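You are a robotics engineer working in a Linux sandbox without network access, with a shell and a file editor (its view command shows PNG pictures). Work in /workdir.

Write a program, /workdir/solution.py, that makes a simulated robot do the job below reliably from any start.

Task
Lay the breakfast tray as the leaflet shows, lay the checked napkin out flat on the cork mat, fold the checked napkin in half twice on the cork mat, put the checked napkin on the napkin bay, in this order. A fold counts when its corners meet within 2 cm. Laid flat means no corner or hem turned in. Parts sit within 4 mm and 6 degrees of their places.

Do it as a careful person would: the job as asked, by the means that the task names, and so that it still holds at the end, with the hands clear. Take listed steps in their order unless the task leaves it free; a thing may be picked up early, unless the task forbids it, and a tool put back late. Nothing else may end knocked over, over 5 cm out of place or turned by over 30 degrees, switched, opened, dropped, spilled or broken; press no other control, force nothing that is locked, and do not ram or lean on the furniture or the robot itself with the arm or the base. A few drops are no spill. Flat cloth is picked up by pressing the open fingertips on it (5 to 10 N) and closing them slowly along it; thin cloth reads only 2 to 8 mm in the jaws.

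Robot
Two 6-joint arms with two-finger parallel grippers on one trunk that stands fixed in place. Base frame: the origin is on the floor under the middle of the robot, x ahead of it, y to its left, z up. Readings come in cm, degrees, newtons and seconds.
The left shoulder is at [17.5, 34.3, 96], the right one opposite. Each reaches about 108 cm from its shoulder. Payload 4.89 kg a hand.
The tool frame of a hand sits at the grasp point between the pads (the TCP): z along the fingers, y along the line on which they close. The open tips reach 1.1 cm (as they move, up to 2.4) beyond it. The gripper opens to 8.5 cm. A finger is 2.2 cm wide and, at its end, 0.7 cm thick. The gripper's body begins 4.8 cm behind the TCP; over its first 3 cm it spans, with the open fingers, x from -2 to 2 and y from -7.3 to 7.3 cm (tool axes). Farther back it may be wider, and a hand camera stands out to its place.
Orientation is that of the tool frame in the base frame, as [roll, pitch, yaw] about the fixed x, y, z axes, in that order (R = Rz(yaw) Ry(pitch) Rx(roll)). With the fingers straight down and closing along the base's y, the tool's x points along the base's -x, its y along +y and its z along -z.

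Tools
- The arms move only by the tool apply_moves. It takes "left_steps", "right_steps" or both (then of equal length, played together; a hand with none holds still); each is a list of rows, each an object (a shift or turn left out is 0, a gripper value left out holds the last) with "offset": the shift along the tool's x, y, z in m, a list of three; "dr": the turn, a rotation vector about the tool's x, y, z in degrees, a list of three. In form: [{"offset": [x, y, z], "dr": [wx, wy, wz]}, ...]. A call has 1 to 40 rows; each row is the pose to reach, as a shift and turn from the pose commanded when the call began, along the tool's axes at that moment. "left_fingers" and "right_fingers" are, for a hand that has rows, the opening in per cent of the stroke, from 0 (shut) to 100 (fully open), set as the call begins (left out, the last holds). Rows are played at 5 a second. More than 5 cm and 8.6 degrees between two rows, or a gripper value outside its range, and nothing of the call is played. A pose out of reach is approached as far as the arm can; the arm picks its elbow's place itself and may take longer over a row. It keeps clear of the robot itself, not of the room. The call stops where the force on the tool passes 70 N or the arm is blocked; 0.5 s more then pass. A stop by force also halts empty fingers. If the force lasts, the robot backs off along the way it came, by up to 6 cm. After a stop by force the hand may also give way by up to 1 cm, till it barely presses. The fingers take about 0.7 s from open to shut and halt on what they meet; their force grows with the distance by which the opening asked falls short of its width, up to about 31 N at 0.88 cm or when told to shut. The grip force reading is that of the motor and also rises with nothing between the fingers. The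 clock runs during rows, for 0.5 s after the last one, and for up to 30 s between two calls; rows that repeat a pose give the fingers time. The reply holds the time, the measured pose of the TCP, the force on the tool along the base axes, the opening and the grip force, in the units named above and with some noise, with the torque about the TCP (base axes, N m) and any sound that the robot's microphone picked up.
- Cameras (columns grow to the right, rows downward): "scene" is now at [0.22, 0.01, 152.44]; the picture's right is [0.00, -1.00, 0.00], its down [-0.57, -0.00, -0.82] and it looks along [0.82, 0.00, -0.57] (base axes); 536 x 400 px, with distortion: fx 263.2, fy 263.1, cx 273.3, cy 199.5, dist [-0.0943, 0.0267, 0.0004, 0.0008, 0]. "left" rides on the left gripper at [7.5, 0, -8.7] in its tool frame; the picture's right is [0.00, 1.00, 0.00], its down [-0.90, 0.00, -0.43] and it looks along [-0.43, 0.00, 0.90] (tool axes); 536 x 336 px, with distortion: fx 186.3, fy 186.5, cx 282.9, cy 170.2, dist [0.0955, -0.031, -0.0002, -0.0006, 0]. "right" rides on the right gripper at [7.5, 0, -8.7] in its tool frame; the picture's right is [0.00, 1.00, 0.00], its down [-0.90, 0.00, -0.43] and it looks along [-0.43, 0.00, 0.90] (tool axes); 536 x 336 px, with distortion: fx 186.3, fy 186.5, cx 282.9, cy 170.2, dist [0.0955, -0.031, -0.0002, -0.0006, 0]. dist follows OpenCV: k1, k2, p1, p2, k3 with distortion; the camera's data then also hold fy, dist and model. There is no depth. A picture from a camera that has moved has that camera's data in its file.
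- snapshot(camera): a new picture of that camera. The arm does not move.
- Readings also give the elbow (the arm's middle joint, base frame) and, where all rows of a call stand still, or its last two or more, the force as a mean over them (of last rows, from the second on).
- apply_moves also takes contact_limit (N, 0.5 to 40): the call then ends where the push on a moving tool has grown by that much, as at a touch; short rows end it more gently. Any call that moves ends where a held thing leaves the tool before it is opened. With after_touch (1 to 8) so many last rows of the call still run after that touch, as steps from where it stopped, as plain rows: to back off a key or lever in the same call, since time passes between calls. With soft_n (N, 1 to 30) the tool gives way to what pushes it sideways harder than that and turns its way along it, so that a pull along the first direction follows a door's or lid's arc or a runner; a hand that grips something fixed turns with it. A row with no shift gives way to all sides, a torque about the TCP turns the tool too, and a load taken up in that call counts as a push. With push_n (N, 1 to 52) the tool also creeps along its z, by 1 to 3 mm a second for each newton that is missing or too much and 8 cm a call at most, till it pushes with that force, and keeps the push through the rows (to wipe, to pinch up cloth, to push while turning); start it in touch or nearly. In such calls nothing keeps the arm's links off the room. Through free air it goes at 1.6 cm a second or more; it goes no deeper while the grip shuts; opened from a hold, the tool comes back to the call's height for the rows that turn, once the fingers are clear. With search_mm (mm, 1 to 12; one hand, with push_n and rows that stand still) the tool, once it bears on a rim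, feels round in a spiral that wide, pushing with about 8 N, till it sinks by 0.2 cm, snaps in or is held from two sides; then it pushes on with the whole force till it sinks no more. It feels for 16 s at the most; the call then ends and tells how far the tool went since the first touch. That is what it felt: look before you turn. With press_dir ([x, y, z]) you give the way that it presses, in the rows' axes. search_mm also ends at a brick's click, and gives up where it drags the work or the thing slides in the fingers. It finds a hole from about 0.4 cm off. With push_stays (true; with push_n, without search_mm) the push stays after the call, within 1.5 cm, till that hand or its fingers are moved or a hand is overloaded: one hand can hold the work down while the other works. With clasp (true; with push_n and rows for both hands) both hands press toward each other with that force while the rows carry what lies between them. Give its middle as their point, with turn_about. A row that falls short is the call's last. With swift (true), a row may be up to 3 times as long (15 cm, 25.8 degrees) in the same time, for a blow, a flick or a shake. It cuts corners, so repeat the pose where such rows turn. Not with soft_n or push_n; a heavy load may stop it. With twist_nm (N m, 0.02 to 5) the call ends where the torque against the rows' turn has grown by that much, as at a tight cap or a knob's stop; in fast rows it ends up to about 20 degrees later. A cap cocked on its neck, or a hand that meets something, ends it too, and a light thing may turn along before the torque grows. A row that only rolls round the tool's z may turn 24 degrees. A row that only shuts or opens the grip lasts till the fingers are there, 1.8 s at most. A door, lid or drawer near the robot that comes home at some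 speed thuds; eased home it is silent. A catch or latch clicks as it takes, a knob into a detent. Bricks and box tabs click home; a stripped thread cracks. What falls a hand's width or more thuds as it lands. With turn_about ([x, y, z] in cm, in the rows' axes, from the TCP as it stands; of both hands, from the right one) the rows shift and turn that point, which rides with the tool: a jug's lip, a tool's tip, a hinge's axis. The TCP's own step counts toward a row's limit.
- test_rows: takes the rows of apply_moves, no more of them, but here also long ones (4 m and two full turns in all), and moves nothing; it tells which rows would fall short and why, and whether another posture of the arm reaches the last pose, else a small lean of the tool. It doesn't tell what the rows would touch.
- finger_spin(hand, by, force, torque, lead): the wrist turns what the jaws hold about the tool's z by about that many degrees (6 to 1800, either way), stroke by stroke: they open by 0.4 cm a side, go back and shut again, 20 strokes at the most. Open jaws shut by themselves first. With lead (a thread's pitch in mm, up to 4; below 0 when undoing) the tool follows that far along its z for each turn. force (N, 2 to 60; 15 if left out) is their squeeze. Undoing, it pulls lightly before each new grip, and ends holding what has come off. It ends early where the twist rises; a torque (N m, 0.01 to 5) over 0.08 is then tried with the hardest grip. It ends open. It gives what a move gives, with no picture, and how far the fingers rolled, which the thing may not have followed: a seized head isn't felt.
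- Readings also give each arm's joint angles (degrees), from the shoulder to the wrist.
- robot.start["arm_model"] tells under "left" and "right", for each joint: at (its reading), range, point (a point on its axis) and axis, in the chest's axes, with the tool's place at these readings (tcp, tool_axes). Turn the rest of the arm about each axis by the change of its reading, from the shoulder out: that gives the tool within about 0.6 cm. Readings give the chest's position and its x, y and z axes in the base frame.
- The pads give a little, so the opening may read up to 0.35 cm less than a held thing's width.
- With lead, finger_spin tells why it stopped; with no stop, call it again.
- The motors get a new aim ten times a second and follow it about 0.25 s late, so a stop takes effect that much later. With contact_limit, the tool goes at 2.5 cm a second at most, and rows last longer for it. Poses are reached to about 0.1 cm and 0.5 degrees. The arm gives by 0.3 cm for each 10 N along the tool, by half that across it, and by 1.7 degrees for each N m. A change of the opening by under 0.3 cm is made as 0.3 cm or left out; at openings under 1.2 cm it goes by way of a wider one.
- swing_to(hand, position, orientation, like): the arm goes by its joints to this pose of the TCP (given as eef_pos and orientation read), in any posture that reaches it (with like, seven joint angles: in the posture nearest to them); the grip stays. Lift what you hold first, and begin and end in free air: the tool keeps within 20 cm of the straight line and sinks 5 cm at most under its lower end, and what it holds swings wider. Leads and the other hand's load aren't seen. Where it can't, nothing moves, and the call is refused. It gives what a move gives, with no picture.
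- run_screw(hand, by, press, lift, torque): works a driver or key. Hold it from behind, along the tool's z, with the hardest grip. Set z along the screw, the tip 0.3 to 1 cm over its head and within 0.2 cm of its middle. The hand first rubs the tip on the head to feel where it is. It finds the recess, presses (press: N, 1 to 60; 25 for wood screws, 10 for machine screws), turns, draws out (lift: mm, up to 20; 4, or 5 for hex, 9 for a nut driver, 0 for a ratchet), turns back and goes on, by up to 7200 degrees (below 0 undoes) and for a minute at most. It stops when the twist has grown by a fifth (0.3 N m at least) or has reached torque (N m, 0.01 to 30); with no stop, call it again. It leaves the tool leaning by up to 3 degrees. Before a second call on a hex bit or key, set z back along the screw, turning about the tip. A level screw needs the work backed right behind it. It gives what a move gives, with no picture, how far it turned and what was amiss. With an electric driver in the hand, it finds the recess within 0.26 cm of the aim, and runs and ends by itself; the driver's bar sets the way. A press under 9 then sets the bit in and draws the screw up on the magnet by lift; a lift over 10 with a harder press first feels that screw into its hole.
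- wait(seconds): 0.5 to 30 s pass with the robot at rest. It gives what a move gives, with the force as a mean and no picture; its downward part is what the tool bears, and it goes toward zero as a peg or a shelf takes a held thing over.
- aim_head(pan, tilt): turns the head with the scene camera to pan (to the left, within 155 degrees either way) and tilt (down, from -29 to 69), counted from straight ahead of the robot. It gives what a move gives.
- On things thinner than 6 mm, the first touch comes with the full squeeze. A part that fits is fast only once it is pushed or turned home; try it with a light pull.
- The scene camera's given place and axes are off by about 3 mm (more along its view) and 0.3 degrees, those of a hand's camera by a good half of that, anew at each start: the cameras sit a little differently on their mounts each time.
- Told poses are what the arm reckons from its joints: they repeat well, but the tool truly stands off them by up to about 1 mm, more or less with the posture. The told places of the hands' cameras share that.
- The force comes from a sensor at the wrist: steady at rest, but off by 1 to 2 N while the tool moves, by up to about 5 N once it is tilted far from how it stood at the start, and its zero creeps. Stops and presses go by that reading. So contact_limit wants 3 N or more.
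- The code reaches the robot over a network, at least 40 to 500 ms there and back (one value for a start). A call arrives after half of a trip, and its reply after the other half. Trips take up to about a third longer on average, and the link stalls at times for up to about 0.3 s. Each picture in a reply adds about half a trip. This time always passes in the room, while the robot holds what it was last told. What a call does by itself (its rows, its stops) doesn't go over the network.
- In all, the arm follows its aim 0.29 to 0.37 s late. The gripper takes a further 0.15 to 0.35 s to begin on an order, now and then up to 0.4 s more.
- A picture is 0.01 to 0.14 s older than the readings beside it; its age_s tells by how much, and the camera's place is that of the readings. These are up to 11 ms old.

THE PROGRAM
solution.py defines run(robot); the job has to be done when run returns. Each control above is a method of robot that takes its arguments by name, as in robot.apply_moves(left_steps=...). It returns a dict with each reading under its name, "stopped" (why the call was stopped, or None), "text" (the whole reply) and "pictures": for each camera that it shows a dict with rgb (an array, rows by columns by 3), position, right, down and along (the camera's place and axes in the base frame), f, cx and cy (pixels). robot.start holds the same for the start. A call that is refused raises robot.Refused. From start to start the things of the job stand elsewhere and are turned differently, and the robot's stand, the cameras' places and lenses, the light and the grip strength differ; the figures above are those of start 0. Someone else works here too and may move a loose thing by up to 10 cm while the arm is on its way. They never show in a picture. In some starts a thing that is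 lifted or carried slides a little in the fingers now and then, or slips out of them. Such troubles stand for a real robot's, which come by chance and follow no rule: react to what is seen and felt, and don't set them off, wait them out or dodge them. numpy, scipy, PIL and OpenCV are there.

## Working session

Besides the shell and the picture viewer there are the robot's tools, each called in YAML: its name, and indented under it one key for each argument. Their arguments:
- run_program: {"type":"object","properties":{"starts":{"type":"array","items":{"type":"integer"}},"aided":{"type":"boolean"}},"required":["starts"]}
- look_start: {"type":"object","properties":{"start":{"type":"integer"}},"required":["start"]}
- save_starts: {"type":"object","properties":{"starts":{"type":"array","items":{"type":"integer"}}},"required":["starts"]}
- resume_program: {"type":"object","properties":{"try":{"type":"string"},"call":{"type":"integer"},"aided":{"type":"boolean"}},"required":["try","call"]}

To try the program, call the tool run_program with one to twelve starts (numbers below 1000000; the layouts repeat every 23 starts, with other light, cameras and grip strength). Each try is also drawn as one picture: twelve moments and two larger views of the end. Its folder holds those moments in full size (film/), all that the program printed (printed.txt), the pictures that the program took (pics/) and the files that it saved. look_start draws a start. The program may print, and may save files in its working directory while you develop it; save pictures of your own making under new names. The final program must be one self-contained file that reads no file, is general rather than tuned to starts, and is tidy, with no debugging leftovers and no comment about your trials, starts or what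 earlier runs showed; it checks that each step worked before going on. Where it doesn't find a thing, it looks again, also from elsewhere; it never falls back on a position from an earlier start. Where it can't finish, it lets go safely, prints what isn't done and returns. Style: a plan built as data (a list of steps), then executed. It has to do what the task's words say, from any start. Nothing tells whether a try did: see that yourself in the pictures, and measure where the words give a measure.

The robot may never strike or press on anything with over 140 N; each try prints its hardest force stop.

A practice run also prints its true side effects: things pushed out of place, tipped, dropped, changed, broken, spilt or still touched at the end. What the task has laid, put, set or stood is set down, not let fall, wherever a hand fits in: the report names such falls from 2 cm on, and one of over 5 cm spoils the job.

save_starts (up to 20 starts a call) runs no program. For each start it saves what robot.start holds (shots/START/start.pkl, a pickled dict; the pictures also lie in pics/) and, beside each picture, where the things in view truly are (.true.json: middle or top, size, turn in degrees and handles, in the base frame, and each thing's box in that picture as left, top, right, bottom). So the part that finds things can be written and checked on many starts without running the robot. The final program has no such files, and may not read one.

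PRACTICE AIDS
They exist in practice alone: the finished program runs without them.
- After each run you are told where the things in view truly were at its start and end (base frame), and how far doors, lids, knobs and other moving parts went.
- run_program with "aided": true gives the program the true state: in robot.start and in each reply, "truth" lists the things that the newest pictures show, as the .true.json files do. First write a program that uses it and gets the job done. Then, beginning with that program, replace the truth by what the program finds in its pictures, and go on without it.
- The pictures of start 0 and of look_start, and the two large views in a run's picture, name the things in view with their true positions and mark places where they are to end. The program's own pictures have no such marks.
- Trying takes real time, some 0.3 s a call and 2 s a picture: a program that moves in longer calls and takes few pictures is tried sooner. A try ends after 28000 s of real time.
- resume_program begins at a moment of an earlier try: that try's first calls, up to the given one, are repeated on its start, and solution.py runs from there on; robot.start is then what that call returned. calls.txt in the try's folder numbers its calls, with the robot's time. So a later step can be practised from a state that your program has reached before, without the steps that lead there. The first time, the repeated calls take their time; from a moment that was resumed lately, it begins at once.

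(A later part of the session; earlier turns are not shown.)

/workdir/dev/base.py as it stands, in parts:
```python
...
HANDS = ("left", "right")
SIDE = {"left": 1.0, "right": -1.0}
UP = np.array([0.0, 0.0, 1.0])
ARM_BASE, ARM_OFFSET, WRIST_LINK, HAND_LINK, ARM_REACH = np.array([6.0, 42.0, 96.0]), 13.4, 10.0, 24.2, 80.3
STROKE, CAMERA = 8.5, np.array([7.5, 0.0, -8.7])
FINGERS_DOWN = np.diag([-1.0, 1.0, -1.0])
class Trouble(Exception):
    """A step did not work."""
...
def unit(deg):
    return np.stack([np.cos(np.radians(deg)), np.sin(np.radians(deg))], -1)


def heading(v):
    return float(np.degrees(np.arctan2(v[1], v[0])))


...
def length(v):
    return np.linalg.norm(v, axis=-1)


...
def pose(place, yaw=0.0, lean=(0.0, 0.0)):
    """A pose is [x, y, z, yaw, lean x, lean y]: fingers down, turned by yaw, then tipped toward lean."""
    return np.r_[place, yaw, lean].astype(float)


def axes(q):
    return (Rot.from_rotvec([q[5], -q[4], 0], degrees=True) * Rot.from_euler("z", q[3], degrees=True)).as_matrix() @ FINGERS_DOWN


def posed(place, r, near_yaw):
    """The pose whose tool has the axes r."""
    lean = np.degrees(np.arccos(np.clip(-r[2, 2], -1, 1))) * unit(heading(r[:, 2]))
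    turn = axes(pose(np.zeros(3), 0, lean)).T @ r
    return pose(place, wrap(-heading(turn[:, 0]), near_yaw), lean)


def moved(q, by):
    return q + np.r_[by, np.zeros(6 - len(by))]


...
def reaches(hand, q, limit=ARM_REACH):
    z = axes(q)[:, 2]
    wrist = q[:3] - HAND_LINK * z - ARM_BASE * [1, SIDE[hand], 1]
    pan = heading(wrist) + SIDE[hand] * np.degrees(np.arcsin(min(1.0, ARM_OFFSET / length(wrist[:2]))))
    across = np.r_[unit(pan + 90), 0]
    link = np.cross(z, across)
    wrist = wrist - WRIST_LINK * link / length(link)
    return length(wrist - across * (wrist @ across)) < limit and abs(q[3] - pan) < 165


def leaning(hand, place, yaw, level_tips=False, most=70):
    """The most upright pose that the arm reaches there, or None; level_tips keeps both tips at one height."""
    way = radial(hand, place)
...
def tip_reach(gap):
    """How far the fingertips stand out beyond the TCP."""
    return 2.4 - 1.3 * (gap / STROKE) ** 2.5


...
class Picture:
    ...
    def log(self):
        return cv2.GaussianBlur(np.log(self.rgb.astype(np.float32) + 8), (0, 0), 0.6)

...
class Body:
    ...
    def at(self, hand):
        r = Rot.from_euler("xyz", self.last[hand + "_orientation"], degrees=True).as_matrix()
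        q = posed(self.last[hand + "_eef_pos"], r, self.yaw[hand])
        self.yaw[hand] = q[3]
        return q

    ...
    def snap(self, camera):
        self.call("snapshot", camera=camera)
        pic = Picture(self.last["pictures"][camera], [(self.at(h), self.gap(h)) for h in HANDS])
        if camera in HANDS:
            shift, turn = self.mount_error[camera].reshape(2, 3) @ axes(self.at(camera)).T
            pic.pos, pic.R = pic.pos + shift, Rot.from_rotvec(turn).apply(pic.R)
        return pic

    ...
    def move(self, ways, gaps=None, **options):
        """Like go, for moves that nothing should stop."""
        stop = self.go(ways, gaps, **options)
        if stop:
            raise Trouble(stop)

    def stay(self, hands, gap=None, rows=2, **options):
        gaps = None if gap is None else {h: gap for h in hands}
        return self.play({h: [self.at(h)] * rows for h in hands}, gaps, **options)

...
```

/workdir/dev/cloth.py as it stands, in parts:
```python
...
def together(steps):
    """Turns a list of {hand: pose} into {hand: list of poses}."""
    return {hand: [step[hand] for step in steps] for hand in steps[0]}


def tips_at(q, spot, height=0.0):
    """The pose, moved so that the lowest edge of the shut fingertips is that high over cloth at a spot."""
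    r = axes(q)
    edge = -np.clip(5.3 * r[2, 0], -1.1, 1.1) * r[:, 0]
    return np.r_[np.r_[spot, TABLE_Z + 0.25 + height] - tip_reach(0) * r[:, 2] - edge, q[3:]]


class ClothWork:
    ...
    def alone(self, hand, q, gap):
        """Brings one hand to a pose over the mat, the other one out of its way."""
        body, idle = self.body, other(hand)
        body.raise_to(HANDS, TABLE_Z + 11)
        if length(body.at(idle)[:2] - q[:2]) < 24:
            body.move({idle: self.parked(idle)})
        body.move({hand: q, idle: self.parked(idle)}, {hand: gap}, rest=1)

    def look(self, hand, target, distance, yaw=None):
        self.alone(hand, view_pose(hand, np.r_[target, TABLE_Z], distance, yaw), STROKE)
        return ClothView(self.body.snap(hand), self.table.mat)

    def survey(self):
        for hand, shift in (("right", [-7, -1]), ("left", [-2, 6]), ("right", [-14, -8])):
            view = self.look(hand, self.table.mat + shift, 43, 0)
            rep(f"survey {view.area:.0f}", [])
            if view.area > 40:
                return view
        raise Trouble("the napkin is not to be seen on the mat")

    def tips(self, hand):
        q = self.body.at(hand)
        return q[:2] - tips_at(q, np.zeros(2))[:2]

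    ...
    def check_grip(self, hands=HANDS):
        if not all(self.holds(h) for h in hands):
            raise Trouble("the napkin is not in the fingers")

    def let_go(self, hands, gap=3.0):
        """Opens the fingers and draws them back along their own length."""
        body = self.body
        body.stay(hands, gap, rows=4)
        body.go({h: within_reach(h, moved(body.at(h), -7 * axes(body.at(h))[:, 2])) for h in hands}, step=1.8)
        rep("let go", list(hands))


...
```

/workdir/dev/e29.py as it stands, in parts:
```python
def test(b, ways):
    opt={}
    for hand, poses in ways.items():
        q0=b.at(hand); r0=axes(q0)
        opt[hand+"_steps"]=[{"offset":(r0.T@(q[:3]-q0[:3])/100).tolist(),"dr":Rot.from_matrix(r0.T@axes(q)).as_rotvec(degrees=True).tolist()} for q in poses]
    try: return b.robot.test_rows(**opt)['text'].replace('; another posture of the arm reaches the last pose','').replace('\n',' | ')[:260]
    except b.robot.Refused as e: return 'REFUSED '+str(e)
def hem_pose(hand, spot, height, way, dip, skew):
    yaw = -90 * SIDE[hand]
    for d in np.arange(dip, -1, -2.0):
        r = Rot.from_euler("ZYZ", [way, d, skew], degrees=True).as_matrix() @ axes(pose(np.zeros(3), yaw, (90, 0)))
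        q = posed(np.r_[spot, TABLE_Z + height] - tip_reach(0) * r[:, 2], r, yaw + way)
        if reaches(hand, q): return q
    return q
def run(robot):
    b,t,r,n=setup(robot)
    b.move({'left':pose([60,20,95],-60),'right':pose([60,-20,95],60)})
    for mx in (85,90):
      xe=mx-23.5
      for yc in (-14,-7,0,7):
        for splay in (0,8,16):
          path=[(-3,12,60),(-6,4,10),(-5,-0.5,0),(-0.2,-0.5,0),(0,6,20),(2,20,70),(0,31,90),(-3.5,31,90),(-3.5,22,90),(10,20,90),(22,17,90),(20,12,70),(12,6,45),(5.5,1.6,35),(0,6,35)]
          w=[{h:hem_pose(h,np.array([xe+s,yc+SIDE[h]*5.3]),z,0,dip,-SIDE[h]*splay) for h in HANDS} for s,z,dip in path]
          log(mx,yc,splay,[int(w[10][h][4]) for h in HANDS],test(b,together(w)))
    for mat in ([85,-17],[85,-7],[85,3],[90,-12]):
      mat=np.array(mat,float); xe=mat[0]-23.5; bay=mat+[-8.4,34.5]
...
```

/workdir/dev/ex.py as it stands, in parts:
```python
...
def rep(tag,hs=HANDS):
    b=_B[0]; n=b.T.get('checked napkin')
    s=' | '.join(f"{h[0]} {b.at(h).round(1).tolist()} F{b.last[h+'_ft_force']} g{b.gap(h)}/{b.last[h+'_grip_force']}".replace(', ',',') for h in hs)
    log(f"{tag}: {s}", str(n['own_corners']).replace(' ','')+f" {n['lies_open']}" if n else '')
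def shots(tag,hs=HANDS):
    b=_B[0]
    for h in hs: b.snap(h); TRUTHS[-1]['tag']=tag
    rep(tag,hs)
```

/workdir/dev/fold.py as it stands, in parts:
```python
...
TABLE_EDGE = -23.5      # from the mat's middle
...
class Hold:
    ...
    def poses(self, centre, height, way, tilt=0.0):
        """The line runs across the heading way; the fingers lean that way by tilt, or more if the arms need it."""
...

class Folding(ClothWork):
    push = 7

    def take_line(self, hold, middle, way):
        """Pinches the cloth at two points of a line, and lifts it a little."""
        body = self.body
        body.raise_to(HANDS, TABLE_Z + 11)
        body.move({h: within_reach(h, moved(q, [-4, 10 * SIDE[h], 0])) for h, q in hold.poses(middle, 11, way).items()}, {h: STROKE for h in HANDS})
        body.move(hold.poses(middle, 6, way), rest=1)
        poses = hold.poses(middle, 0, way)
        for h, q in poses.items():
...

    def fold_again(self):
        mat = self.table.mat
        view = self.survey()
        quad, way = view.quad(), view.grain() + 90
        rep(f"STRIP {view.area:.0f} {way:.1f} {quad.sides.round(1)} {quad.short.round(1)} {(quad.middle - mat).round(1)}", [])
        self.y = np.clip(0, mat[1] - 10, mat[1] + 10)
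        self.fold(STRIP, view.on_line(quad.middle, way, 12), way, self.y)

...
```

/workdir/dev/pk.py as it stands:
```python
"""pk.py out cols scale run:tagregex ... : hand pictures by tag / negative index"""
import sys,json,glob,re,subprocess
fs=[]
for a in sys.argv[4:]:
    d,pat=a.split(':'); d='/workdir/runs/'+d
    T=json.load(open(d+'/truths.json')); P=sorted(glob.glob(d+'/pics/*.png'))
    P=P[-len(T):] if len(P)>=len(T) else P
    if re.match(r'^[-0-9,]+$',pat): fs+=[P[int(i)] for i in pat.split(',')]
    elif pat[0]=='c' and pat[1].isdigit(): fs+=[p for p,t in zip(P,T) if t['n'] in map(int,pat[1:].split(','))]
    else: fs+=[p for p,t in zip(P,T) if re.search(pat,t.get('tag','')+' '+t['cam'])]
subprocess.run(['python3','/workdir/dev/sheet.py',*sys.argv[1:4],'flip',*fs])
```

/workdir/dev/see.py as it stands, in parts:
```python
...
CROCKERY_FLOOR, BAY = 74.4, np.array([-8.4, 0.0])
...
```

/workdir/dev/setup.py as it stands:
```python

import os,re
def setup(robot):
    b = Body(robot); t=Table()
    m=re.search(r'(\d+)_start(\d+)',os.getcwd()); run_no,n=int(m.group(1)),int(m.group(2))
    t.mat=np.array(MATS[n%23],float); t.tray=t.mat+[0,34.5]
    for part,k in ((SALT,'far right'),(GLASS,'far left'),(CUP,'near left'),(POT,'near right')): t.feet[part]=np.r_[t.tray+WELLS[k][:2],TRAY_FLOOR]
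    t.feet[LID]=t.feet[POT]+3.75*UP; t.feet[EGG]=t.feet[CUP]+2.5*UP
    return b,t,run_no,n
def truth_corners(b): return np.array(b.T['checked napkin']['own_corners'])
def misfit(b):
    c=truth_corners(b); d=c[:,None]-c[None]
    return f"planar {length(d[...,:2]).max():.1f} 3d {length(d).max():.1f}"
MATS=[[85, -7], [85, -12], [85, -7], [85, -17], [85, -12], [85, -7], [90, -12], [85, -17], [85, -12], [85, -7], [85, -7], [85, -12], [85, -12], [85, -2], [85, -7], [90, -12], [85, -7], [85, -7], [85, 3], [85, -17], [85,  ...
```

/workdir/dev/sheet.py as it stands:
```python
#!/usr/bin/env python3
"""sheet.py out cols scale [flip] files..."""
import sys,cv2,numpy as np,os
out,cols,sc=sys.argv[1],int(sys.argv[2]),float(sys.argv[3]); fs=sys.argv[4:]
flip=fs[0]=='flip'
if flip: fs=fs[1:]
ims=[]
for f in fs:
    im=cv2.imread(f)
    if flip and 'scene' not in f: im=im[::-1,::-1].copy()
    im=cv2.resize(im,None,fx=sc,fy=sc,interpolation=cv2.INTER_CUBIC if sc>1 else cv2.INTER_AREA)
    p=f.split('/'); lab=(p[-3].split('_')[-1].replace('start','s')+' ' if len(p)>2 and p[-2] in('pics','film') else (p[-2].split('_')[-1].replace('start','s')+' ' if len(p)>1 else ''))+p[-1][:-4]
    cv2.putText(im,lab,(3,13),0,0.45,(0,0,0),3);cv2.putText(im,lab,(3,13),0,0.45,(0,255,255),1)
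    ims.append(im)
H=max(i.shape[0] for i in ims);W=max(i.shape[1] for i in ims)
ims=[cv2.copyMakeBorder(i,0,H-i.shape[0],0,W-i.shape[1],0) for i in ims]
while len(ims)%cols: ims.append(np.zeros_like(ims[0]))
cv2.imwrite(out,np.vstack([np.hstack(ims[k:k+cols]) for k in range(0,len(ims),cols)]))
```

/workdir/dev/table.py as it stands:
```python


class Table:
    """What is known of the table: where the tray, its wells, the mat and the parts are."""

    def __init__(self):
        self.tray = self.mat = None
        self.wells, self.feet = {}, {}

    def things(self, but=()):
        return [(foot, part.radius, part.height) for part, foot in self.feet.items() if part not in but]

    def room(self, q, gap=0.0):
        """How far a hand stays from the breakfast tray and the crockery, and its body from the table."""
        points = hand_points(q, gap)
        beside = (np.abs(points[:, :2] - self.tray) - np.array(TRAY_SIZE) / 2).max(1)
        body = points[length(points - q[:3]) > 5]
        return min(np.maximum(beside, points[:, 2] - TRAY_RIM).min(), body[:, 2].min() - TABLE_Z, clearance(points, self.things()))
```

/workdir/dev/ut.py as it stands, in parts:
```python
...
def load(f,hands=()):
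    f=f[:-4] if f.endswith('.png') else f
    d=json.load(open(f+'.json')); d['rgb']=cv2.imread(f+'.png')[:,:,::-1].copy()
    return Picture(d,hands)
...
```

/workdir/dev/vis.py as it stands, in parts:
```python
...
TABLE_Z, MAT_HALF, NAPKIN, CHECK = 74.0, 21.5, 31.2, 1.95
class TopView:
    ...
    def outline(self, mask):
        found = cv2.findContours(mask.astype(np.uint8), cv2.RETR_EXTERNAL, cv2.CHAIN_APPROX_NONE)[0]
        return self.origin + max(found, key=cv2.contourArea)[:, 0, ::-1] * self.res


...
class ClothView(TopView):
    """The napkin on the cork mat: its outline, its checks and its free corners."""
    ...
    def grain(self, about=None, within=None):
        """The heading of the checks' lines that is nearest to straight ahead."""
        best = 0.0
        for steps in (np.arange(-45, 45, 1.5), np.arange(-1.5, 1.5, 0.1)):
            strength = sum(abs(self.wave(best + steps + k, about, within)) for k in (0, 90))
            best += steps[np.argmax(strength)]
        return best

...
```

run_program:
  starts: [2]
  aided: true

```text
start 2: the program ran to its end; ended at 7 s after 33 calls; force stops 0; side effects: none; picture: runs/042_start2/film.png
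truly, at the start (base frame, cm): juice glass middle [98.3, 52.0, 78.2], turned -5.0 degrees; salt shaker middle [92.7, 46.0, 77.6], turned -5.0 degrees; marmalade pot middle [87.9, 53.2, 76.6], turned -5.0 degrees; egg cup middle [77.7, 54.4, 76.3], turned -5.0 degrees; marmalade pot lid middle [78.9, 47.3, 75.8], turned 166.0 degrees; boiled egg middle [70.4, 49.1, 77.5], turned -5.0 degrees; checked napkin middle [81.3, -11.5, 76.0], its own corners [[75.5, -8.2, 74.1], [80.9, -20.1, 74.2], [77.2, -13.6, 78.2], [76.3, 0.2, 74.1]], 20% lying open; cork mat top [85.0, -7.0, 74.0], turned -90.0 degrees; napkin bay top [76.6, 27.5, 74.6], turned -90.0 degrees; crockery tray middle [84.6, 50.8, 75.0], turned -95.0 degrees; breakfast tray middle [85.0, 27.5, 74.9], turned -90.0 degrees
truly, at the end (base frame, cm): juice glass middle [98.3, 52.0, 78.2], turned -5.0 degrees; salt shaker middle [92.7, 46.0, 77.6], turned -5.0 degrees; marmalade pot middle [87.9, 53.2, 76.6], turned -5.0 degrees; egg cup middle [77.7, 54.4, 76.3], turned -5.0 degrees; marmalade pot lid middle [78.9, 47.3, 75.8], turned 166.0 degrees; boiled egg middle [70.4, 49.1, 77.5], turned -5.0 degrees; checked napkin middle [81.3, -11.5, 76.0], its own corners [[75.5, -8.2, 74.1], [80.9, -20.1, 74.2], [77.2, -13.6, 78.2], [76.3, 0.2, 74.1]], 20% lying open; cork mat top [85.0, -7.0, 74.0], turned -90.0 degrees; napkin bay top [76.6, 27.5, 74.6], turned -90.0 degrees; breakfast tray middle [85.0, 27.5, 74.9], turned -90.0 degrees; crockery tray middle [84.6, 50.8, 75.0], turned -95.0 degrees
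```

```bash
cd /workdir/runs; cat 042_start2/log.txt | cut -c1-260
```

```text
[2.5 c1] 85 -14 0 [12, 0] right hand would fall short: row 2, 3, 4, 5 (row 2: joint 4 at its end (1 is at the shoulder); short by 0.7 cm and 3.0 degrees)
[2.5 c1] 85 -14 8 [5, 0] right hand would fall short: row 2, 3, 4, 5 (row 2: joint 4 at its end (1 is at the shoulder); short by 1.4 cm and 7.0 degrees)
[2.5 c1] 85 -14 16 [0, 0] right hand would fall short: row 2, 3, 4, 5 (row 2: joint 4 at its end (1 is at the shoulder); short by 1.9 cm and 9.0 degrees)
[2.5 c1] 85 -7 0 [1, 0] left hand would fall short: row 2, 3, 4 (row 2: the arm would meet the other arm; short by 0.6 cm and 3.0 degrees) | right hand would fall short: row 3, 4 (row 3: joint 4 at its end (1 is at the shoulder); short by 2.5 cm and 5.0 degree
[2.5 c1] 85 -7 8 [0, 0] right hand would fall short: row 3, 4 (row 3: joint 4 at its end (1 is at the shoulder); short by 4.9 cm and 10.0 degrees)
[2.5 c1] 85 -7 16 [0, 0] right hand would fall short: row 2, 3, 4, 5 (row 2: joint 4 at its end (1 is at the shoulder); short by 0.7 cm and 3.0 degrees)
[2.5 c1] 85 0 0 [0, 0] left hand would fall short: row 2 (row 2: the arm would meet the other arm; short by 2.2 cm and 10.0 degrees) | right hand would fall short: row 2 (row 2: the arm would meet the other arm; short by 1.2 cm and 6.0 degrees)
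[2.5 c1] 85 0 8 [0, 0] left hand would fall short: row 2, 3 (row 2: the arm would meet the other arm; short by 1.1 cm and 5.0 degrees) | right hand would fall short: row 2, 3 (row 2: the arm would meet the other arm; short by 0.6 cm and 3.0 degrees)
[2.5 c1] 85 0 16 [0, 0] left hand would fall short: row 3 (row 3: joint 4 at its end (1 is at the shoulder); short by 3.0 cm and 6.0 degrees) | right hand would fall short: row 3 (row 3: joint 4 at its end (1 is at the shoulder); short by 2.8 cm and 6.0 degree
[2.5 c1] 85 7 0 [0, 1] left hand would fall short: row 3, 4 (row 3: joint 4 at its end (1 is at the shoulder); short by 2.8 cm and 6.0 degrees) | right hand would fall short: row 2, 3, 4 (row 2: the arm would meet the other arm; short by 0.5 cm and 2.0 degrees
[2.5 c1] 85 7 8 [0, 0] left hand would fall short: row 3, 4 (row 3: joint 4 at its end (1 is at the shoulder); short by 5.0 cm and 10.0 degrees)
[2.5 c1] 85 7 16 [0, 0] left hand would fall short: row 2, 3, 4, 5 (row 2: joint 4 at its end (1 is at the shoulder); short by 0.8 cm and 3.0 degrees)
[2.5 c1] 90 -14 0 [21, 0] right hand would fall short: row 3, 4 (row 3: joint 4 at its end (1 is at the shoulder); short by 4.0 cm and 8.0 degrees)
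[2.5 c1] 90 -14 8 [15, 0] right hand would fall short: row 2, 3, 4 (row 2: joint 4 at its end (1 is at the shoulder); short by 0.3 cm and 1.0 degrees)
[2.5 c1] 90 -14 16 [11, 0] right hand would fall short: row 2, 3, 4 (row 2: joint 4 at its end (1 is at the shoulder); short by 0.7 cm and 3.0 degrees)
[2.5 c1] 90 -7 0 [12, 0] left hand would fall short: row 3 (row 3: the arm would meet the other arm; short by 2.4 cm and 5.0 degrees) | right hand would fall short: row 3 (row 3: joint 4 at its end (1 is at the shoulder); short by 0.3 cm and 1.0 degrees)
[2.5 c1] 90 -7 8 [7, 0] right hand would fall short: row 3 (row 3: joint 4 at its end (1 is at the shoulder); short by 2.4 cm and 5.0 degrees)
[2.5 c1] 90 -7 16 [3, 0] right hand would fall short: row 3, 4 (row 3: joint 4 at its end (1 is at the shoulder); short by 3.8 cm and 8.0 degrees)
[2.5 c1] 90 0 0 [5, 5] left hand would fall short: row 2 (row 2: the arm would meet the other arm; short by 0.7 cm and 3.0 degrees) | right hand would fall short: row 2 (row 2: the arm would meet the other arm; short by 0.7 cm and 3.0 degrees)
[2.5 c1] 90 0 8 [1, 1] left hand would fall short: row 3 (row 3: the arm would meet the other arm; short by 2.8 cm and 6.0 degrees) | right hand would fall short: row 3 (row 3: the arm would meet the other arm; short by 1.8 cm and 4.0 degrees)
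[2.5 c1] 90 0 16 [0, 0] every row is in reach
[2.5 c1] 90 7 0 [0, 12] left hand would fall short: row 3 (row 3: joint 4 at its end (1 is at the shoulder); short by 0.4 cm and 1.0 degrees) | right hand would fall short: row 3 (row 3: the arm would meet the other arm; short by 2.2 cm and 4.0 degrees)
[2.5 c1] 90 7 8 [0, 7] left hand would fall short: row 3 (row 3: joint 4 at its end (1 is at the shoulder); short by 2.4 cm and 5.0 degrees)
[2.5 c1] 90 7 16 [0, 3] left hand would fall short: row 3, 4 (row 3: joint 4 at its end (1 is at the shoulder); short by 3.8 cm and 8.0 degrees)
[2.5 c1] [85.0, -17.0] 1 every row is in reach
[2.5 c1] [85.0, -17.0] -1 every row is in reach
[2.5 c1] [85.0, -7.0] 1 every row is in reach
[2.5 c1] [85.0, -7.0] -1 every row is in reach
[2.5 c1] [85.0, 3.0] 1 every row is in reach
[2.5 c1] [85.0, 3.0] -1 every row is in reach
[2.5 c1] [90.0, -12.0] 1 every row is in reach
[2.5 c1] [90.0, -12.0] -1 every row is in reach
```

```bash
cd /workdir; ls shots | head -3; python3 - <<'E'
import pickle,glob
d=pickle.load(open(sorted(glob.glob('/workdir/shots/*/start.pkl'))[0],'rb'))
for h in ('left','right'):
    m=d['arm_model'][h]
    print(h, m if not isinstance(m,dict) else '')
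    if isinstance(m,dict):
        for k,v in m.items(): print('  ',k,v)
E
cat dev/kin.py
```

```text
0
1
10
left 
   at [-56.06, -18.05, 0.0, 116.81, 98.78, 90.01, -56.1]
   range [[-170.0, 170.0], [-95.0, 112.0], [0.0, 0.0], [2.0, 164.0], [-66.0, 273.0], [-170.0, 170.0], [-175.0, 175.0]]
   point [[6.0, 42.0, 0.0], [17.45, 34.3, 0.0], [17.45, 34.3, 0.0], [-0.77, 30.68, 40.41], [20.86, 62.83, 34.44], [31.4, 55.74, 34.44], [36.98, 64.04, 24.45]]
   axis [[0.0, 0.0, -1.0], [-0.8297, 0.5583, 0.0], [0.0, 0.0, 0.0], [-0.8297, 0.5583, 0.0], [0.8297, -0.5583, 0.0], [0.5583, 0.8297, 0.0005], [-0.0002, -0.0005, 1.0]]
   slides [False, False, False, False, False, False, False]
   tcp [36.98, 64.04, 10.24]
   tool_axes [[-1.0, 0.0006, -0.0002], [0.0006, 1.0, 0.0005], [0.0002, 0.0005, -1.0]]
right 
   at [6.87, 5.28, 0.0, 103.17, 108.45, 90.02, 6.84]
   range [[-170.0, 170.0], [-95.0, 112.0], [0.0, 0.0], [2.0, 164.0], [-66.0, 273.0], [-170.0, 170.0], [-175.0, 175.0]]
   point [[6.0, -42.0, 0.0], [4.35, -28.3, 0.0], [4.35, -28.3, 0.0], [9.8, -40.84, 42.32], [46.72, -36.39, 29.91], [45.2, -23.78, 29.91], [55.13, -22.59, 19.91]]
   axis [[0.0, 0.0, 1.0], [-0.1196, 0.9928, 0.0], [0.0, 0.0, 0.0], [-0.1196, 0.9928, 0.0], [0.1196, -0.9928, 0.0], [-0.9928, -0.1196, 0.0001], [-0.0001, -0.0004, -1.0]]
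   slides [False, False, False, False, False, False, False]
   tcp [55.13, -22.59, 5.7]
   tool_axes [[-1.0, -0.0005, 0.0001], [-0.0005, 1.0, -0.0004], [-0.0001, -0.0004, -1.0]]


SIDE = {"left": 1.0, "right": -1.0}
ARM_BASE, ARM_OFFSET, WRIST_LINK, HAND_LINK, ARM_REACH = np.array([6.0, 42.0, 96.0]), 13.4, 10.0, 24.2, 80.0


def stretch(h, p, r):
    """Distance from the shoulder to the wrist that a tool pose needs."""
    w = p - HAND_LINK * r[:, 2] - ARM_BASE * [1, SIDE[h], 1]
    pan = np.arctan2(w[1], w[0]) + SIDE[h] * np.arcsin(min(1.0, ARM_OFFSET / np.hypot(w[0], w[1])))
    across = np.array([-np.sin(pan), np.cos(pan), 0.0])
    link = np.cross(r[:, 2], across)
    w = w - WRIST_LINK * link / np.linalg.norm(link)
    return float(np.linalg.norm(w - across * (w @ across)))


def radial(h, p):
    """Heading from an arm's base to a point, in degrees."""
    return float(np.degrees(np.arctan2(p[1] - SIDE[h] * ARM_BASE[1], p[0] - ARM_BASE[0])))
```

```bash
cd /workdir/dev
python3 - <<'E'
s=open('base.py').read()
s=s.replace('''    wrist = wrist - WRIST_LINK * link / length(link)
    return length(wrist - across * (wrist @ across)) < limit and abs(q[3] - pan) < 165
''','''    wrist = wrist - WRIST_LINK * link / length(link)
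    wrist, link = (np.array([v[:2] @ unit(pan), v[2]]) for v in (wrist, link))
    stretch = length(wrist)
    bend = np.degrees(np.arccos(min(1.0, (FOREARM ** 2 + stretch ** 2 - UPPER_ARM ** 2) / (2 * FOREARM * stretch))))
    return stretch < limit and abs(q[3] - pan) < 165 and bend - heading(wrist) + heading(link) < 180
''')
s=s.replace('''STROKE, CAMERA =''','''UPPER_ARM, FOREARM = 42.5, 39.2
STROKE, CAMERA =''')
open('base.py','w').write(s)
s=open('e29.py').read()
a=s.index('def hem_pose'); 
s=s[:a]+'''def hem_pose(hand, spot, height, way, dip, skew):
    yaw = -90 * SIDE[hand]
    for d in dip + np.arange(0, 60, 1.0) * (1 if dip < 30 else -1):
        r = Rot.from_euler("ZYZ", [way, d, skew], degrees=True).as_matrix() @ axes(pose(np.zeros(3), yaw, (90, 0)))
        q = posed(np.r_[spot, TABLE_Z + height] - tip_reach(0) * r[:, 2], r, yaw + way)
        if reaches(hand, q): return q
    return q
def run(robot):
    b,t,r,n=setup(robot)
    b.move({'left':pose([60,20,95],-60),'right':pose([60,-20,95],60)})
    for mx in (85,90):
      xe=mx-23.5
      for yc in (-5,0):
        for splay,half,d0 in ((12,5.3,0),(16,5.3,0),(12,5.3,8),(16,5.3,8),(10,5.8,8),(8,5.8,12)):
          path=[(-3,12,60),(-3.5,4,20),(-3.5,-0.5,d0),(-0.2,-0.5,d0),(0,6,25),(2,20,70),(0,31,90),(-3.5,31,90),(-3.5,22,90),(10,20,90),(22,17,90),(20,12,70),(12,6,45),(5.5,1.6,35),(0,6,35)]
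          w=[{h:hem_pose(h,np.array([xe+s,yc+SIDE[h]*half]),z,0,dip,-SIDE[h]*splay) for h in HANDS} for s,z,dip in path]
          log(mx,yc,splay,half,d0,[90-int(length(w[k][h][4:])) for k in (2,3) for h in HANDS],test(b,together(w)))
'''
open('e29.py','w').write(s)
E
./mk.sh base.py vis.py see.py ex.py table.py cloth.py fold.py setup.py e29.py
```

```text
(no output)
```

run_program:
  starts: [2]
  aided: true

```text
start 2: the program ran to its end; ended at 6 s after 25 calls; force stops 0; side effects: none; picture: runs/043_start2/film.png
truly, at the start (base frame, cm): juice glass middle [98.3, 52.0, 78.2], turned -5.0 degrees; salt shaker middle [92.7, 46.0, 77.6], turned -5.0 degrees; marmalade pot middle [87.9, 53.2, 76.6], turned -5.0 degrees; egg cup middle [77.7, 54.4, 76.3], turned -5.0 degrees; marmalade pot lid middle [78.9, 47.3, 75.8], turned 166.0 degrees; boiled egg middle [70.4, 49.1, 77.5], turned -5.0 degrees; checked napkin middle [81.3, -11.5, 76.0], its own corners [[75.5, -8.2, 74.1], [80.9, -20.1, 74.2], [77.2, -13.6, 78.2], [76.3, 0.2, 74.1]], 20% lying open; cork mat top [85.0, -7.0, 74.0], turned -90.0 degrees; napkin bay top [76.6, 27.5, 74.6], turned -90.0 degrees; crockery tray middle [84.6, 50.8, 75.0], turned -95.0 degrees; breakfast tray middle [85.0, 27.5, 74.9], turned -90.0 degrees
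truly, at the end (base frame, cm): juice glass middle [98.3, 52.0, 78.2], turned -5.0 degrees; salt shaker middle [92.7, 46.0, 77.6], turned -5.0 degrees; marmalade pot middle [87.9, 53.2, 76.6], turned -5.0 degrees; egg cup middle [77.7, 54.4, 76.3], turned -5.0 degrees; marmalade pot lid middle [78.9, 47.3, 75.8], turned 166.0 degrees; boiled egg middle [70.4, 49.1, 77.5], turned -5.0 degrees; checked napkin middle [81.3, -11.5, 76.0], its own corners [[75.5, -8.2, 74.1], [80.9, -20.1, 74.2], [77.2, -13.6, 78.2], [76.3, 0.2, 74.1]], 20% lying open; cork mat top [85.0, -7.0, 74.0], turned -90.0 degrees; napkin bay top [76.6, 27.5, 74.6], turned -90.0 degrees; breakfast tray middle [85.0, 27.5, 74.9], turned -90.0 degrees; crockery tray middle [84.6, 50.8, 75.0], turned -95.0 degrees
```

```bash
cd /workdir/runs; cat 043_start2/log.txt | cut -c10-200
```

```text
85 -5 12 5.3 0 [1, 13, 1, 9] every row is in reach
85 -5 16 5.3 0 [2, 14, 1, 10] every row is in reach
85 -5 12 5.3 8 [8, 13, 8, 9] every row is in reach
85 -5 16 5.3 8 [8, 14, 8, 10] every row is in reach
85 -5 10 5.8 8 [8, 12, 8, 8] every row is in reach
85 -5 8 5.8 12 [12, 12, 12, 12] every row is in reach
85 0 12 5.3 0 [6, 6, 3, 3] left hand would fall short: row 3 (row 3: the arm would meet the other arm; short by 0.7 cm and 2.0 degrees)
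85 0 16 5.3 0 [8, 8, 5, 5] every row is in reach
85 0 12 5.3 8 [8, 8, 8, 8] every row is in reach
85 0 16 5.3 8 [8, 8, 8, 8] every row is in reach
85 0 10 5.8 8 [8, 8, 8, 8] left hand would fall short: row 3 (row 3: the arm would meet the other arm; short by 1.2 cm and 3.0 degrees)
85 0 8 5.8 12 [12, 12, 12, 12] every row is in reach
90 -5 12 5.3 0 [1, 7, 1, 2] every row is in reach
90 -5 16 5.3 0 [1, 8, 1, 3] every row is in reach
90 -5 12 5.3 8 [8, 8, 8, 8] every row is in reach
90 -5 16 5.3 8 [8, 8, 8, 8] every row is in reach
90 -5 10 5.8 8 [8, 8, 8, 8] every row is in reach
90 -5 8 5.8 12 [12, 12, 12, 12] every row is in reach
90 0 12 5.3 0 [1, 1, 1, 1] every row is in reach
90 0 16 5.3 0 [2, 2, 1, 1] every row is in reach
90 0 12 5.3 8 [8, 8, 8, 8] every row is in reach
90 0 16 5.3 8 [8, 8, 8, 8] every row is in reach
90 0 10 5.8 8 [8, 8, 8, 8] every row is in reach
90 0 8 5.8 12 [12, 12, 12, 12] every row is in reach
```

```bash
cd /workdir/dev
python3 - <<'E'
s=open('fold.py').read()
a=s.index('    def fold_again(self):')
s=s[:a].replace('''class Folding(ClothWork):
    push = 7
''','''OVERHANG, LEVEL_DIP = 2.4, 10.0


def hem_pose(hand, spot, height, dip, way=0.0, skew=0.0):
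    """The pose for a hem that lies between the fingers; the cloth runs from them along the heading way, down by dip."""
    yaw = -90 * SIDE[hand]
    for d in dip + np.arange(50.0) * np.sign(30 - dip):
        r = Rot.from_euler("ZYZ", [way, d, skew], degrees=True).as_matrix() @ axes(pose(np.zeros(3), yaw, (90, 0)))
        q = posed(np.r_[spot, TABLE_Z + height] - tip_reach(0) * r[:, 2], r, yaw + way)
        if reaches(hand, q):
            return q
    raise Trouble(f"the {hand} arm does not reach the napkin at {np.round(spot)}")


def hem_pair(centre, height, dip, way=0.0):
    return {h: hem_pose(h, centre + SIDE[h] * 5.4 * unit(way + 90), height, dip, way, -12 * SIDE[h]) for h in HANDS}


class Folding(ClothWork):
    push = 7
''')+'''    def see_folded(self, near, distance, tag, hand="left"):
        view = self.look(hand, near, distance, 0)
        quad, way = view.quad(), view.grain()
        rep(f"{tag} {misfit(self.body)} {view.area:.0f} {way:.1f} {quad.sides.round(1)} {quad.short.round(1)} {quad.tips[1].round(1)} {quad.tips[2].round(1)}", [])
        return quad, way

    def slide(self, start, legs):
        """Presses on the folded napkin with the open fingers and moves it as a whole; a leg is (place, turn)."""
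        body = self.body
        q = tips_at(pose(np.zeros(3)), start)
        self.alone("left", moved(q, 7 * UP), STROKE)
        body.move({"left": moved(q, -0.8 * UP)}, step=2, rest=1)
        body.stay(["left"], rows=4, push_n=5)
        body.move({"left": [body.at("left") + np.r_[place - start, 0, turn, 0, 0] for place, turn in legs]}, step=1.2, rest=1, push_n=5)
        body.move({"left": moved(body.at("left"), 6 * UP)})

    def take_hem(self, poses):
        """Scoops up the hem that overhangs the table's edge with the lower fingers, and shuts them on it."""
        body, edge, gap = self.body, self.table.mat[0] + TABLE_EDGE, 4.2

        def nose(q, gap, back, height):
            r = axes(q)
            tip = tip_reach(gap) * r[:, 2] - np.sign(r[2, 1]) * gap / 2 * r[:, 1] + np.sign(r[0, 0]) * 1.1 * r[:, 0]
            return np.r_[edge - back - tip[0], q[1], TABLE_Z + height - tip[2], q[3:]]

        body.move({h: [nose(q + [0, 0, 0, 0, -25, 0], gap, 3.2, 8), nose(q + [0, 0, 0, 0, -12, 0], gap, 3.2, 0), nose(q + [0, 0, 0, 0, -4, 0], gap, 2.9, -2.6), nose(q, gap, 1.0, -2.6)]
                   for h, q in poses.items()}, {h: gap for h in poses}, rest=1)
        shots("before", list(poses))
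        body.move({h: nose(q, gap, 0.15, -2.6) for h, q in poses.items()}, step=0.4, rest=1)
        rep("at face", list(poses))
        body.move({h: nose(q, gap, 0.15, -0.2) for h, q in poses.items()}, step=0.8, rest=1)
        shots("scooped", list(poses))
        body.move({h: nose(q, 0, 0.15, 0.5) for h, q in poses.items()}, {h: 0 for h in poses}, step=0.3, rest=2)
        shots("taken", list(poses))
        self.check_grip(poses)

    def hem_corner(self, hand, near):
        """Where the near hem and the side of the cloth meet, on that hand's side."""
        view = ClothView(self.body.snap(hand), self.table.mat, near, 11.0, 0.07)
        x, y = ((view.outline(view.cloth) - near) * [1, SIDE[hand]]).T
        hem = np.median(x[(x < 4) & (y < -2) & (y > -6.5)])
        side = np.median(y[(x > hem + 1.5) & (x < hem + 4.5) & (y > -4)])
        return near + [hem, SIDE[hand] * side]

    def fold_again(self):
        body, mat = self.body, self.table.mat
        edge = np.array([mat[0] + TABLE_EDGE, np.clip(0, mat[1] - 13, mat[1] + 13)])
        view = self.survey()
        quad, way = view.quad(), view.grain()
        rep(f"STRIP {view.area:.0f} {way:.1f} {quad.sides.round(1)} {quad.short.round(1)} {(quad.middle - mat).round(1)}", [])
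        middle = edge + [NAPKIN / 2 + 3, 0]
        self.slide(quad.middle, [(np.array([middle[0], quad.middle[1]]), 0), (middle, -90 - way)])
        quad, way = self.see_folded(middle - [2, 0], 33, "TURNED")
        self.slide(quad.tips[1:3].mean(0) + 9 * unit(way), [(edge + [9 - OVERHANG, 0], -way)])
        rep("SLID", [])
        body.move({"left": hem_pair(edge, 16, 55)["left"], "right": moved(hem_pair(edge, 16, 55)["right"], [0, -6, 0])})
        self.take_hem(hem_pair(edge, 0, LEVEL_DIP))
        body.move(together([hem_pair(edge + [s, 0], z, dip) for s, z, dip in ((0, 4, 25), (1, 14, 60), (0, 27, 90), (-3.5, 31, 90), (-3.5, 23, 90))]), step=3.5, rest=2)
        shots("hung")
        self.check_grip()
        body.move(together([hem_pair(edge + [s, 0], z, dip) for s, z, dip in ((3, 22, 90), (12, 19, 90), (23, 17, 90))]), step=2.5, rest=1)
        shots("drawn")
        body.move(together([hem_pair(edge + [s, 0], z, dip) for s, z, dip in ((22, 12.5, 80), (16, 7.5, 60))]), step=2, rest=2)
        left, right = (self.hem_corner(h, edge + [5, SIDE[h] * NAPKIN / 4]) for h in HANDS)
        rep(f"B {left.round(2)} {right.round(2)}", [])
        way = heading(left - right) - 90
        end = (left + right) / 2 + (OVERHANG - 0.2) * unit(way)
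        body.move(together([hem_pair(end + s * unit(way), z, dip, way) for s, z, dip in ((4, 3.5, 45), (0, 1.7, 35))]), step=1.5, rest=1)
        shots("laid")
        self.let_go(HANDS, 1.8)

    def carry_to_bay(self):
        body, mat, bay = self.body, self.table.mat, self.table.tray + BAY
        edge = np.array([mat[0] + TABLE_EDGE, np.clip(0, mat[1] - 13, mat[1] + 13)])
        quad, way = self.see_folded(edge + [12, 0], 27, "SQUARE")
        edge[1] -= 4
        self.slide(quad.tips[1] + 7 * unit(way) - 7.5 * unit(way + 90), [(edge + [7 - OVERHANG - 0.2, 0], -way)])
        rep(f"SLID {misfit(body)}", [])
        spot = edge + [0, 7.5 - 2.2]

        def hand(c, z, dip, way=0.0):
            return hem_pose("left", c, z, dip, way, -way)

        body.move({"left": hand(spot, 14, 55)})
        self.take_hem({"left": hand(spot, 0, LEVEL_DIP)})
        body.move({"left": [hand(spot, 4, 25, -20), hand(spot + [5, -3], 14, 60, -45), hand(spot + [10, -2], 22, 85, -45)]}, step=2.5)
        end, out = bay + (NAPKIN / 4 - 2.2) * np.array([-1, 1]), unit(-45)
        body.move({"left": hand(end + 20 * out, 22, 85, -45)}, step=2.5, rest=3)
        shots("hung", ["left"])
        body.move({"left": [hand(end + 16 * out, 15, 75, -45), hand(end + 7 * out, 6, 58, -35), hand(end, 2.4, 42, -5)]}, step=2, rest=1)
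        shots("in bay", ["left"])
        self.let_go(["left"], 1.8)
        self.look("left", bay, 24, 0)
        rep(f"END {misfit(body)} {(truth_corners(body).mean(0)[:2] - bay).round(1)}", [])
'''
open('fold.py','w').write(s)
E
cat > e30.py <<'E'

def run(robot):
    b,t,r,n=setup(robot)
    try:
        w=Folding(b,t); w.fold_again(); w.carry_to_bay()
    except Exception: log(traceback.format_exc()); print(traceback.format_exc()[-300:])
E
./mk.sh base.py vis.py see.py ex.py table.py cloth.py fold.py setup.py e30.py; sed -n '70,77p' /workdir/runs/041_start2/calls.txt | cut -c1-150
```

```text
70 141.4 s apply_moves
71 143.0 s apply_moves
72 144.0 s apply_moves
73 147.4 s apply_moves
74 150.9 s apply_moves
75 151.1 s snapshot
76 154.5 s apply_moves
77 157.0 s apply_moves
```

resume_program:
  try: "041_start2"
  call: 74
  aided: true

```text
start 2: the program ran to its end; ended at 263 s after 68 calls; force stops 0; side effects: none; picture: runs/044_start2/film.png
truly, at the start (base frame, cm): juice glass middle [98.3, 52.0, 78.2], turned -5.0 degrees; salt shaker middle [92.7, 46.0, 77.6], turned -5.0 degrees; marmalade pot middle [87.9, 53.2, 76.6], turned -5.0 degrees; egg cup middle [77.7, 54.4, 76.3], turned -5.0 degrees; marmalade pot lid middle [78.9, 47.3, 75.8], turned 166.0 degrees; boiled egg middle [70.4, 49.1, 77.5], turned -5.0 degrees; checked napkin middle [81.3, -11.5, 76.0], its own corners [[75.5, -8.2, 74.1], [80.9, -20.1, 74.2], [77.2, -13.6, 78.2], [76.3, 0.2, 74.1]], 20% lying open; cork mat top [85.0, -7.0, 74.0], turned -90.0 degrees; napkin bay top [76.6, 27.5, 74.6], turned -90.0 degrees; crockery tray middle [84.6, 50.8, 75.0], turned -95.0 degrees; breakfast tray middle [85.0, 27.5, 74.9], turned -90.0 degrees
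truly, at the end (base frame, cm): juice glass middle [98.3, 52.0, 78.2], turned -5.0 degrees; salt shaker middle [92.7, 46.0, 77.6], turned -5.0 degrees; marmalade pot middle [87.9, 53.2, 76.6], turned -5.0 degrees; egg cup middle [77.7, 54.4, 76.3], turned -5.0 degrees; marmalade pot lid middle [78.9, 47.3, 75.8], turned 166.0 degrees; boiled egg middle [70.4, 49.1, 77.5], turned -5.0 degrees; checked napkin middle [76.5, 27.5, 75.2], its own corners [[69.5, 34.8, 74.7], [68.5, 34.6, 75.5], [68.0, 34.1, 74.8], [69.4, 34.8, 74.8]], 25% lying open; cork mat top [85.0, -7.0, 74.0], turned -90.0 degrees; napkin bay top [76.6, 27.5, 74.6], turned -90.0 degrees; breakfast tray middle [85.0, 27.5, 74.9], turned -90.0 degrees; crockery tray middle [84.6, 50.8, 75.0], turned -95.0 degrees; breakfast leaflet middle [120.7, 26.6, 87.3], turned -99.0 degrees
```

```bash
cd /workdir/runs; cat 044_start2/log.txt | cut -c1-330
```

```text
[152.1 c2] survey 500:  [[64.7,-23.4,74.1],[64.6,7.5,74.1],[64.7,7.6,74.7],[64.6,-23.6,74.1]] 0.5
[152.1 c2] STRIP 500 -0.1 [31.6 15.7 31.9 15.7] [ 0.   0.3  0.5 -0. ] [-13.  -1.]:  [[64.7,-23.4,74.1],[64.6,7.5,74.1],[64.7,7.6,74.7],[64.6,-23.6,74.1]] 0.5
[172.4 c11] TURNED planar 30.9 3d 30.9 503 1.0 [15.6 31.3 15.9 32.1] [0.1 0.1 0.  0.2] [64.1  8.6] [64.1 -7.2]:  [[64.7,8.6,74.1],[95.2,9.5,74.1],[95.4,9.3,74.8],[64.5,8.7,74.1]] 0.51
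[181.2 c16] SLID:  [[61.4,7.8,72.2],[90.8,8.1,74.1],[90.9,8.0,74.6],[61.3,7.8,72.1]] 0.49
[187.6 c20] before: l [58.5,5.9,73.9,-100.0,78.2,-16.9] F[0.1,-0.1,-1.3] g4.2/0.0 | r [58.6,-5.9,73.9,100.2,78.2,17.2] F[2.1,1.0,0.1] g4.23/0.1 [[61.4,7.8,72.2],[90.8,8.1,74.1],[90.9,8.0,74.6],[61.3,7.8,72.1]] 0.49
[189.6 c21] at face: l [59.4,5.9,73.8,-100.1,78.7,-16.9] F[-0.2,-0.3,-1.3] g4.2/0.0 | r [59.4,-5.9,73.9,100.2,78.2,17.2] F[2.4,0.6,0.6] g4.23/0.0 [[61.4,7.8,72.2],[90.8,8.1,74.1],[90.9,8.0,74.6],[61.3,7.8,72.1]] 0.49
[191.3 c24] scooped: l [59.4,5.9,76.3,-100.0,78.2,-16.9] F[0.5,-0.7,-2.0] g4.2/0.0 | r [59.4,-5.9,76.3,99.8,78.9,16.5] F[2.5,0.6,-0.8] g4.23/0.0 [[60.6,7.4,73.8],[90.8,8.1,74.1],[90.9,8.0,74.6],[60.0,7.3,74.2]] 0.5
[194.1 c27] taken: l [58.8,5.9,75.0,-100.0,78.2,-16.9] F[1.2,-0.5,-0.4] g0.2/40.1 | r [58.8,-5.9,74.9,100.2,78.2,17.2] F[3.5,-0.2,-0.4] g0.2/39.6 [[60.2,7.5,74.7],[90.8,8.1,74.1],[90.9,8.0,74.6],[59.8,7.8,74.8]] 0.49
[198.9 c30] hung: l [57.9,6.0,99.4,-90.1,0.3,-12.3] F[-0.3,0.2,0.3] g0.2/39.6 | r [58.0,-5.9,99.3,89.7,0.1,11.9] F[0.4,-0.5,0.0] g0.2/39.6 [[57.9,7.5,97.9],[56.3,7.4,67.0],[58.6,8.0,66.5],[58.0,7.9,98.2]] 0.04
[202.7 c33] drawn: l [84.4,6.0,93.2,-90.1,0.1,-11.7] F[-0.6,-0.3,-0.3] g0.2/39.8 | r [84.4,-5.8,93.3,90.2,-0.0,11.9] F[0.1,-0.9,-0.6] g0.2/39.4 [[84.4,7.5,91.8],[67.8,8.6,75.1],[67.4,9.1,74.1],[84.5,7.8,92.1]] 0.3
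[205.9 c36] B [66.14  9.12] [65.86 -6.76]:  [[77.1,7.4,82.3],[67.8,8.6,75.1],[67.4,9.1,74.1],[77.0,7.7,82.6]] 0.3
[209.1 c39] laid: l [66.4,7.1,77.0,-97.0,53.8,-14.7] F[0.8,-0.4,-1.0] g0.2/39.8 | r [66.2,-4.7,77.1,95.2,54.4,13.1] F[2.0,0.1,0.0] g0.2/39.8 [[67.6,8.6,76.2],[67.1,8.6,75.1],[66.8,9.1,74.1],[67.3,8.9,76.4]] 0.26
[213.0 c41] let go: l [60.8,8.6,81.0,-97.1,53.8,-14.8] F[0.4,-0.3,-1.3] g1.79/0.1 | r [60.6,-6.1,81.0,95.1,54.4,13.1] F[2.1,-0.1,-1.4] g1.79/0.0 [[67.5,9.1,74.6],[66.9,8.8,74.8],[66.8,9.1,74.1],[67.2,9.2,74.7]] 0.26
[221.9 c45] SQUARE planar 0.7 3d 0.9 265 -1.0 [16.2 16.1 16.2 16.1] [0.1 0.3 0.3 0. ] [66.2  9.2] [65.6 -7. ]:  [[67.5,9.1,74.6],[66.9,8.8,74.8],[66.8,9.1,74.1],[67.2,9.2,74.7]] 0.26
[231.0 c50] SLID planar 1.0 3d 1.6:  [[60.5,3.3,73.1],[59.8,3.0,73.0],[60.7,3.4,71.8],[60.4,3.4,73.1]] 0.25
[237.1 c53] before: l [58.7,1.4,73.8,-90.1,80.0,-0.1] F[0.1,0.0,-0.5] g4.23/0.1 [[60.5,3.3,73.1],[59.8,3.0,73.0],[60.7,3.4,71.8],[60.4,3.4,73.1]] 0.25
[238.9 c54] at face: l [59.5,1.2,73.8,-90.1,80.0,-0.1] F[0.5,-1.2,-0.8] g4.23/0.2 [[60.5,3.3,73.1],[59.8,3.0,73.0],[60.7,3.4,71.8],[60.4,3.4,73.1]] 0.25
[240.5 c56] scooped: l [59.6,1.3,76.2,-90.1,80.0,-0.1] F[0.7,-0.5,-1.6] g4.23/0.0 [[60.2,3.2,74.7],[59.6,3.0,75.2],[59.4,2.9,74.2],[60.0,3.3,74.8]] 0.26
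[242.9 c58] taken: l [59.0,1.3,74.9,-90.2,80.0,-0.1] F[0.3,-0.3,-0.9] g0.31/39.7 [[59.9,3.2,74.8],[59.1,2.9,74.9],[59.1,2.2,74.8],[59.7,3.3,74.9]] 0.26
[249.6 c61] hung: l [83.8,18.0,97.7,-132.8,34.7,29.0] F[0.3,-0.6,-0.1] g0.31/39.3 [[85.2,19.4,98.2],[84.6,18.9,98.8],[84.2,18.6,98.3],[85.1,19.3,98.5]] 0.09
[254.3 c63] in bay: l [69.2,33.0,78.1,-92.7,48.3,1.7] F[0.2,-1.7,-0.4] g0.31/39.5 [[70.0,34.9,77.5],[69.3,34.5,78.0],[69.3,33.9,77.9],[69.9,35.0,77.7]] 0.24
[258.1 c65] let go: l [63.9,32.9,82.7,-92.7,48.5,1.7] F[0.7,-0.4,-0.6] g1.79/0.2 [[69.5,34.8,74.7],[68.5,34.6,75.5],[68.0,34.1,74.8],[69.4,34.8,74.8]] 0.25
[263.0 c68] END planar 1.7 3d 1.7 [-7.8  7.1]:  [[69.5,34.8,74.7],[68.5,34.6,75.5],[68.0,34.1,74.8],[69.4,34.8,74.8]] 0.25
```

```bash
cd /workdir/dev; python3 pk.py /tmp/a.png 4 0.75 '044_start2:.' 
```

```text
(no output)
```

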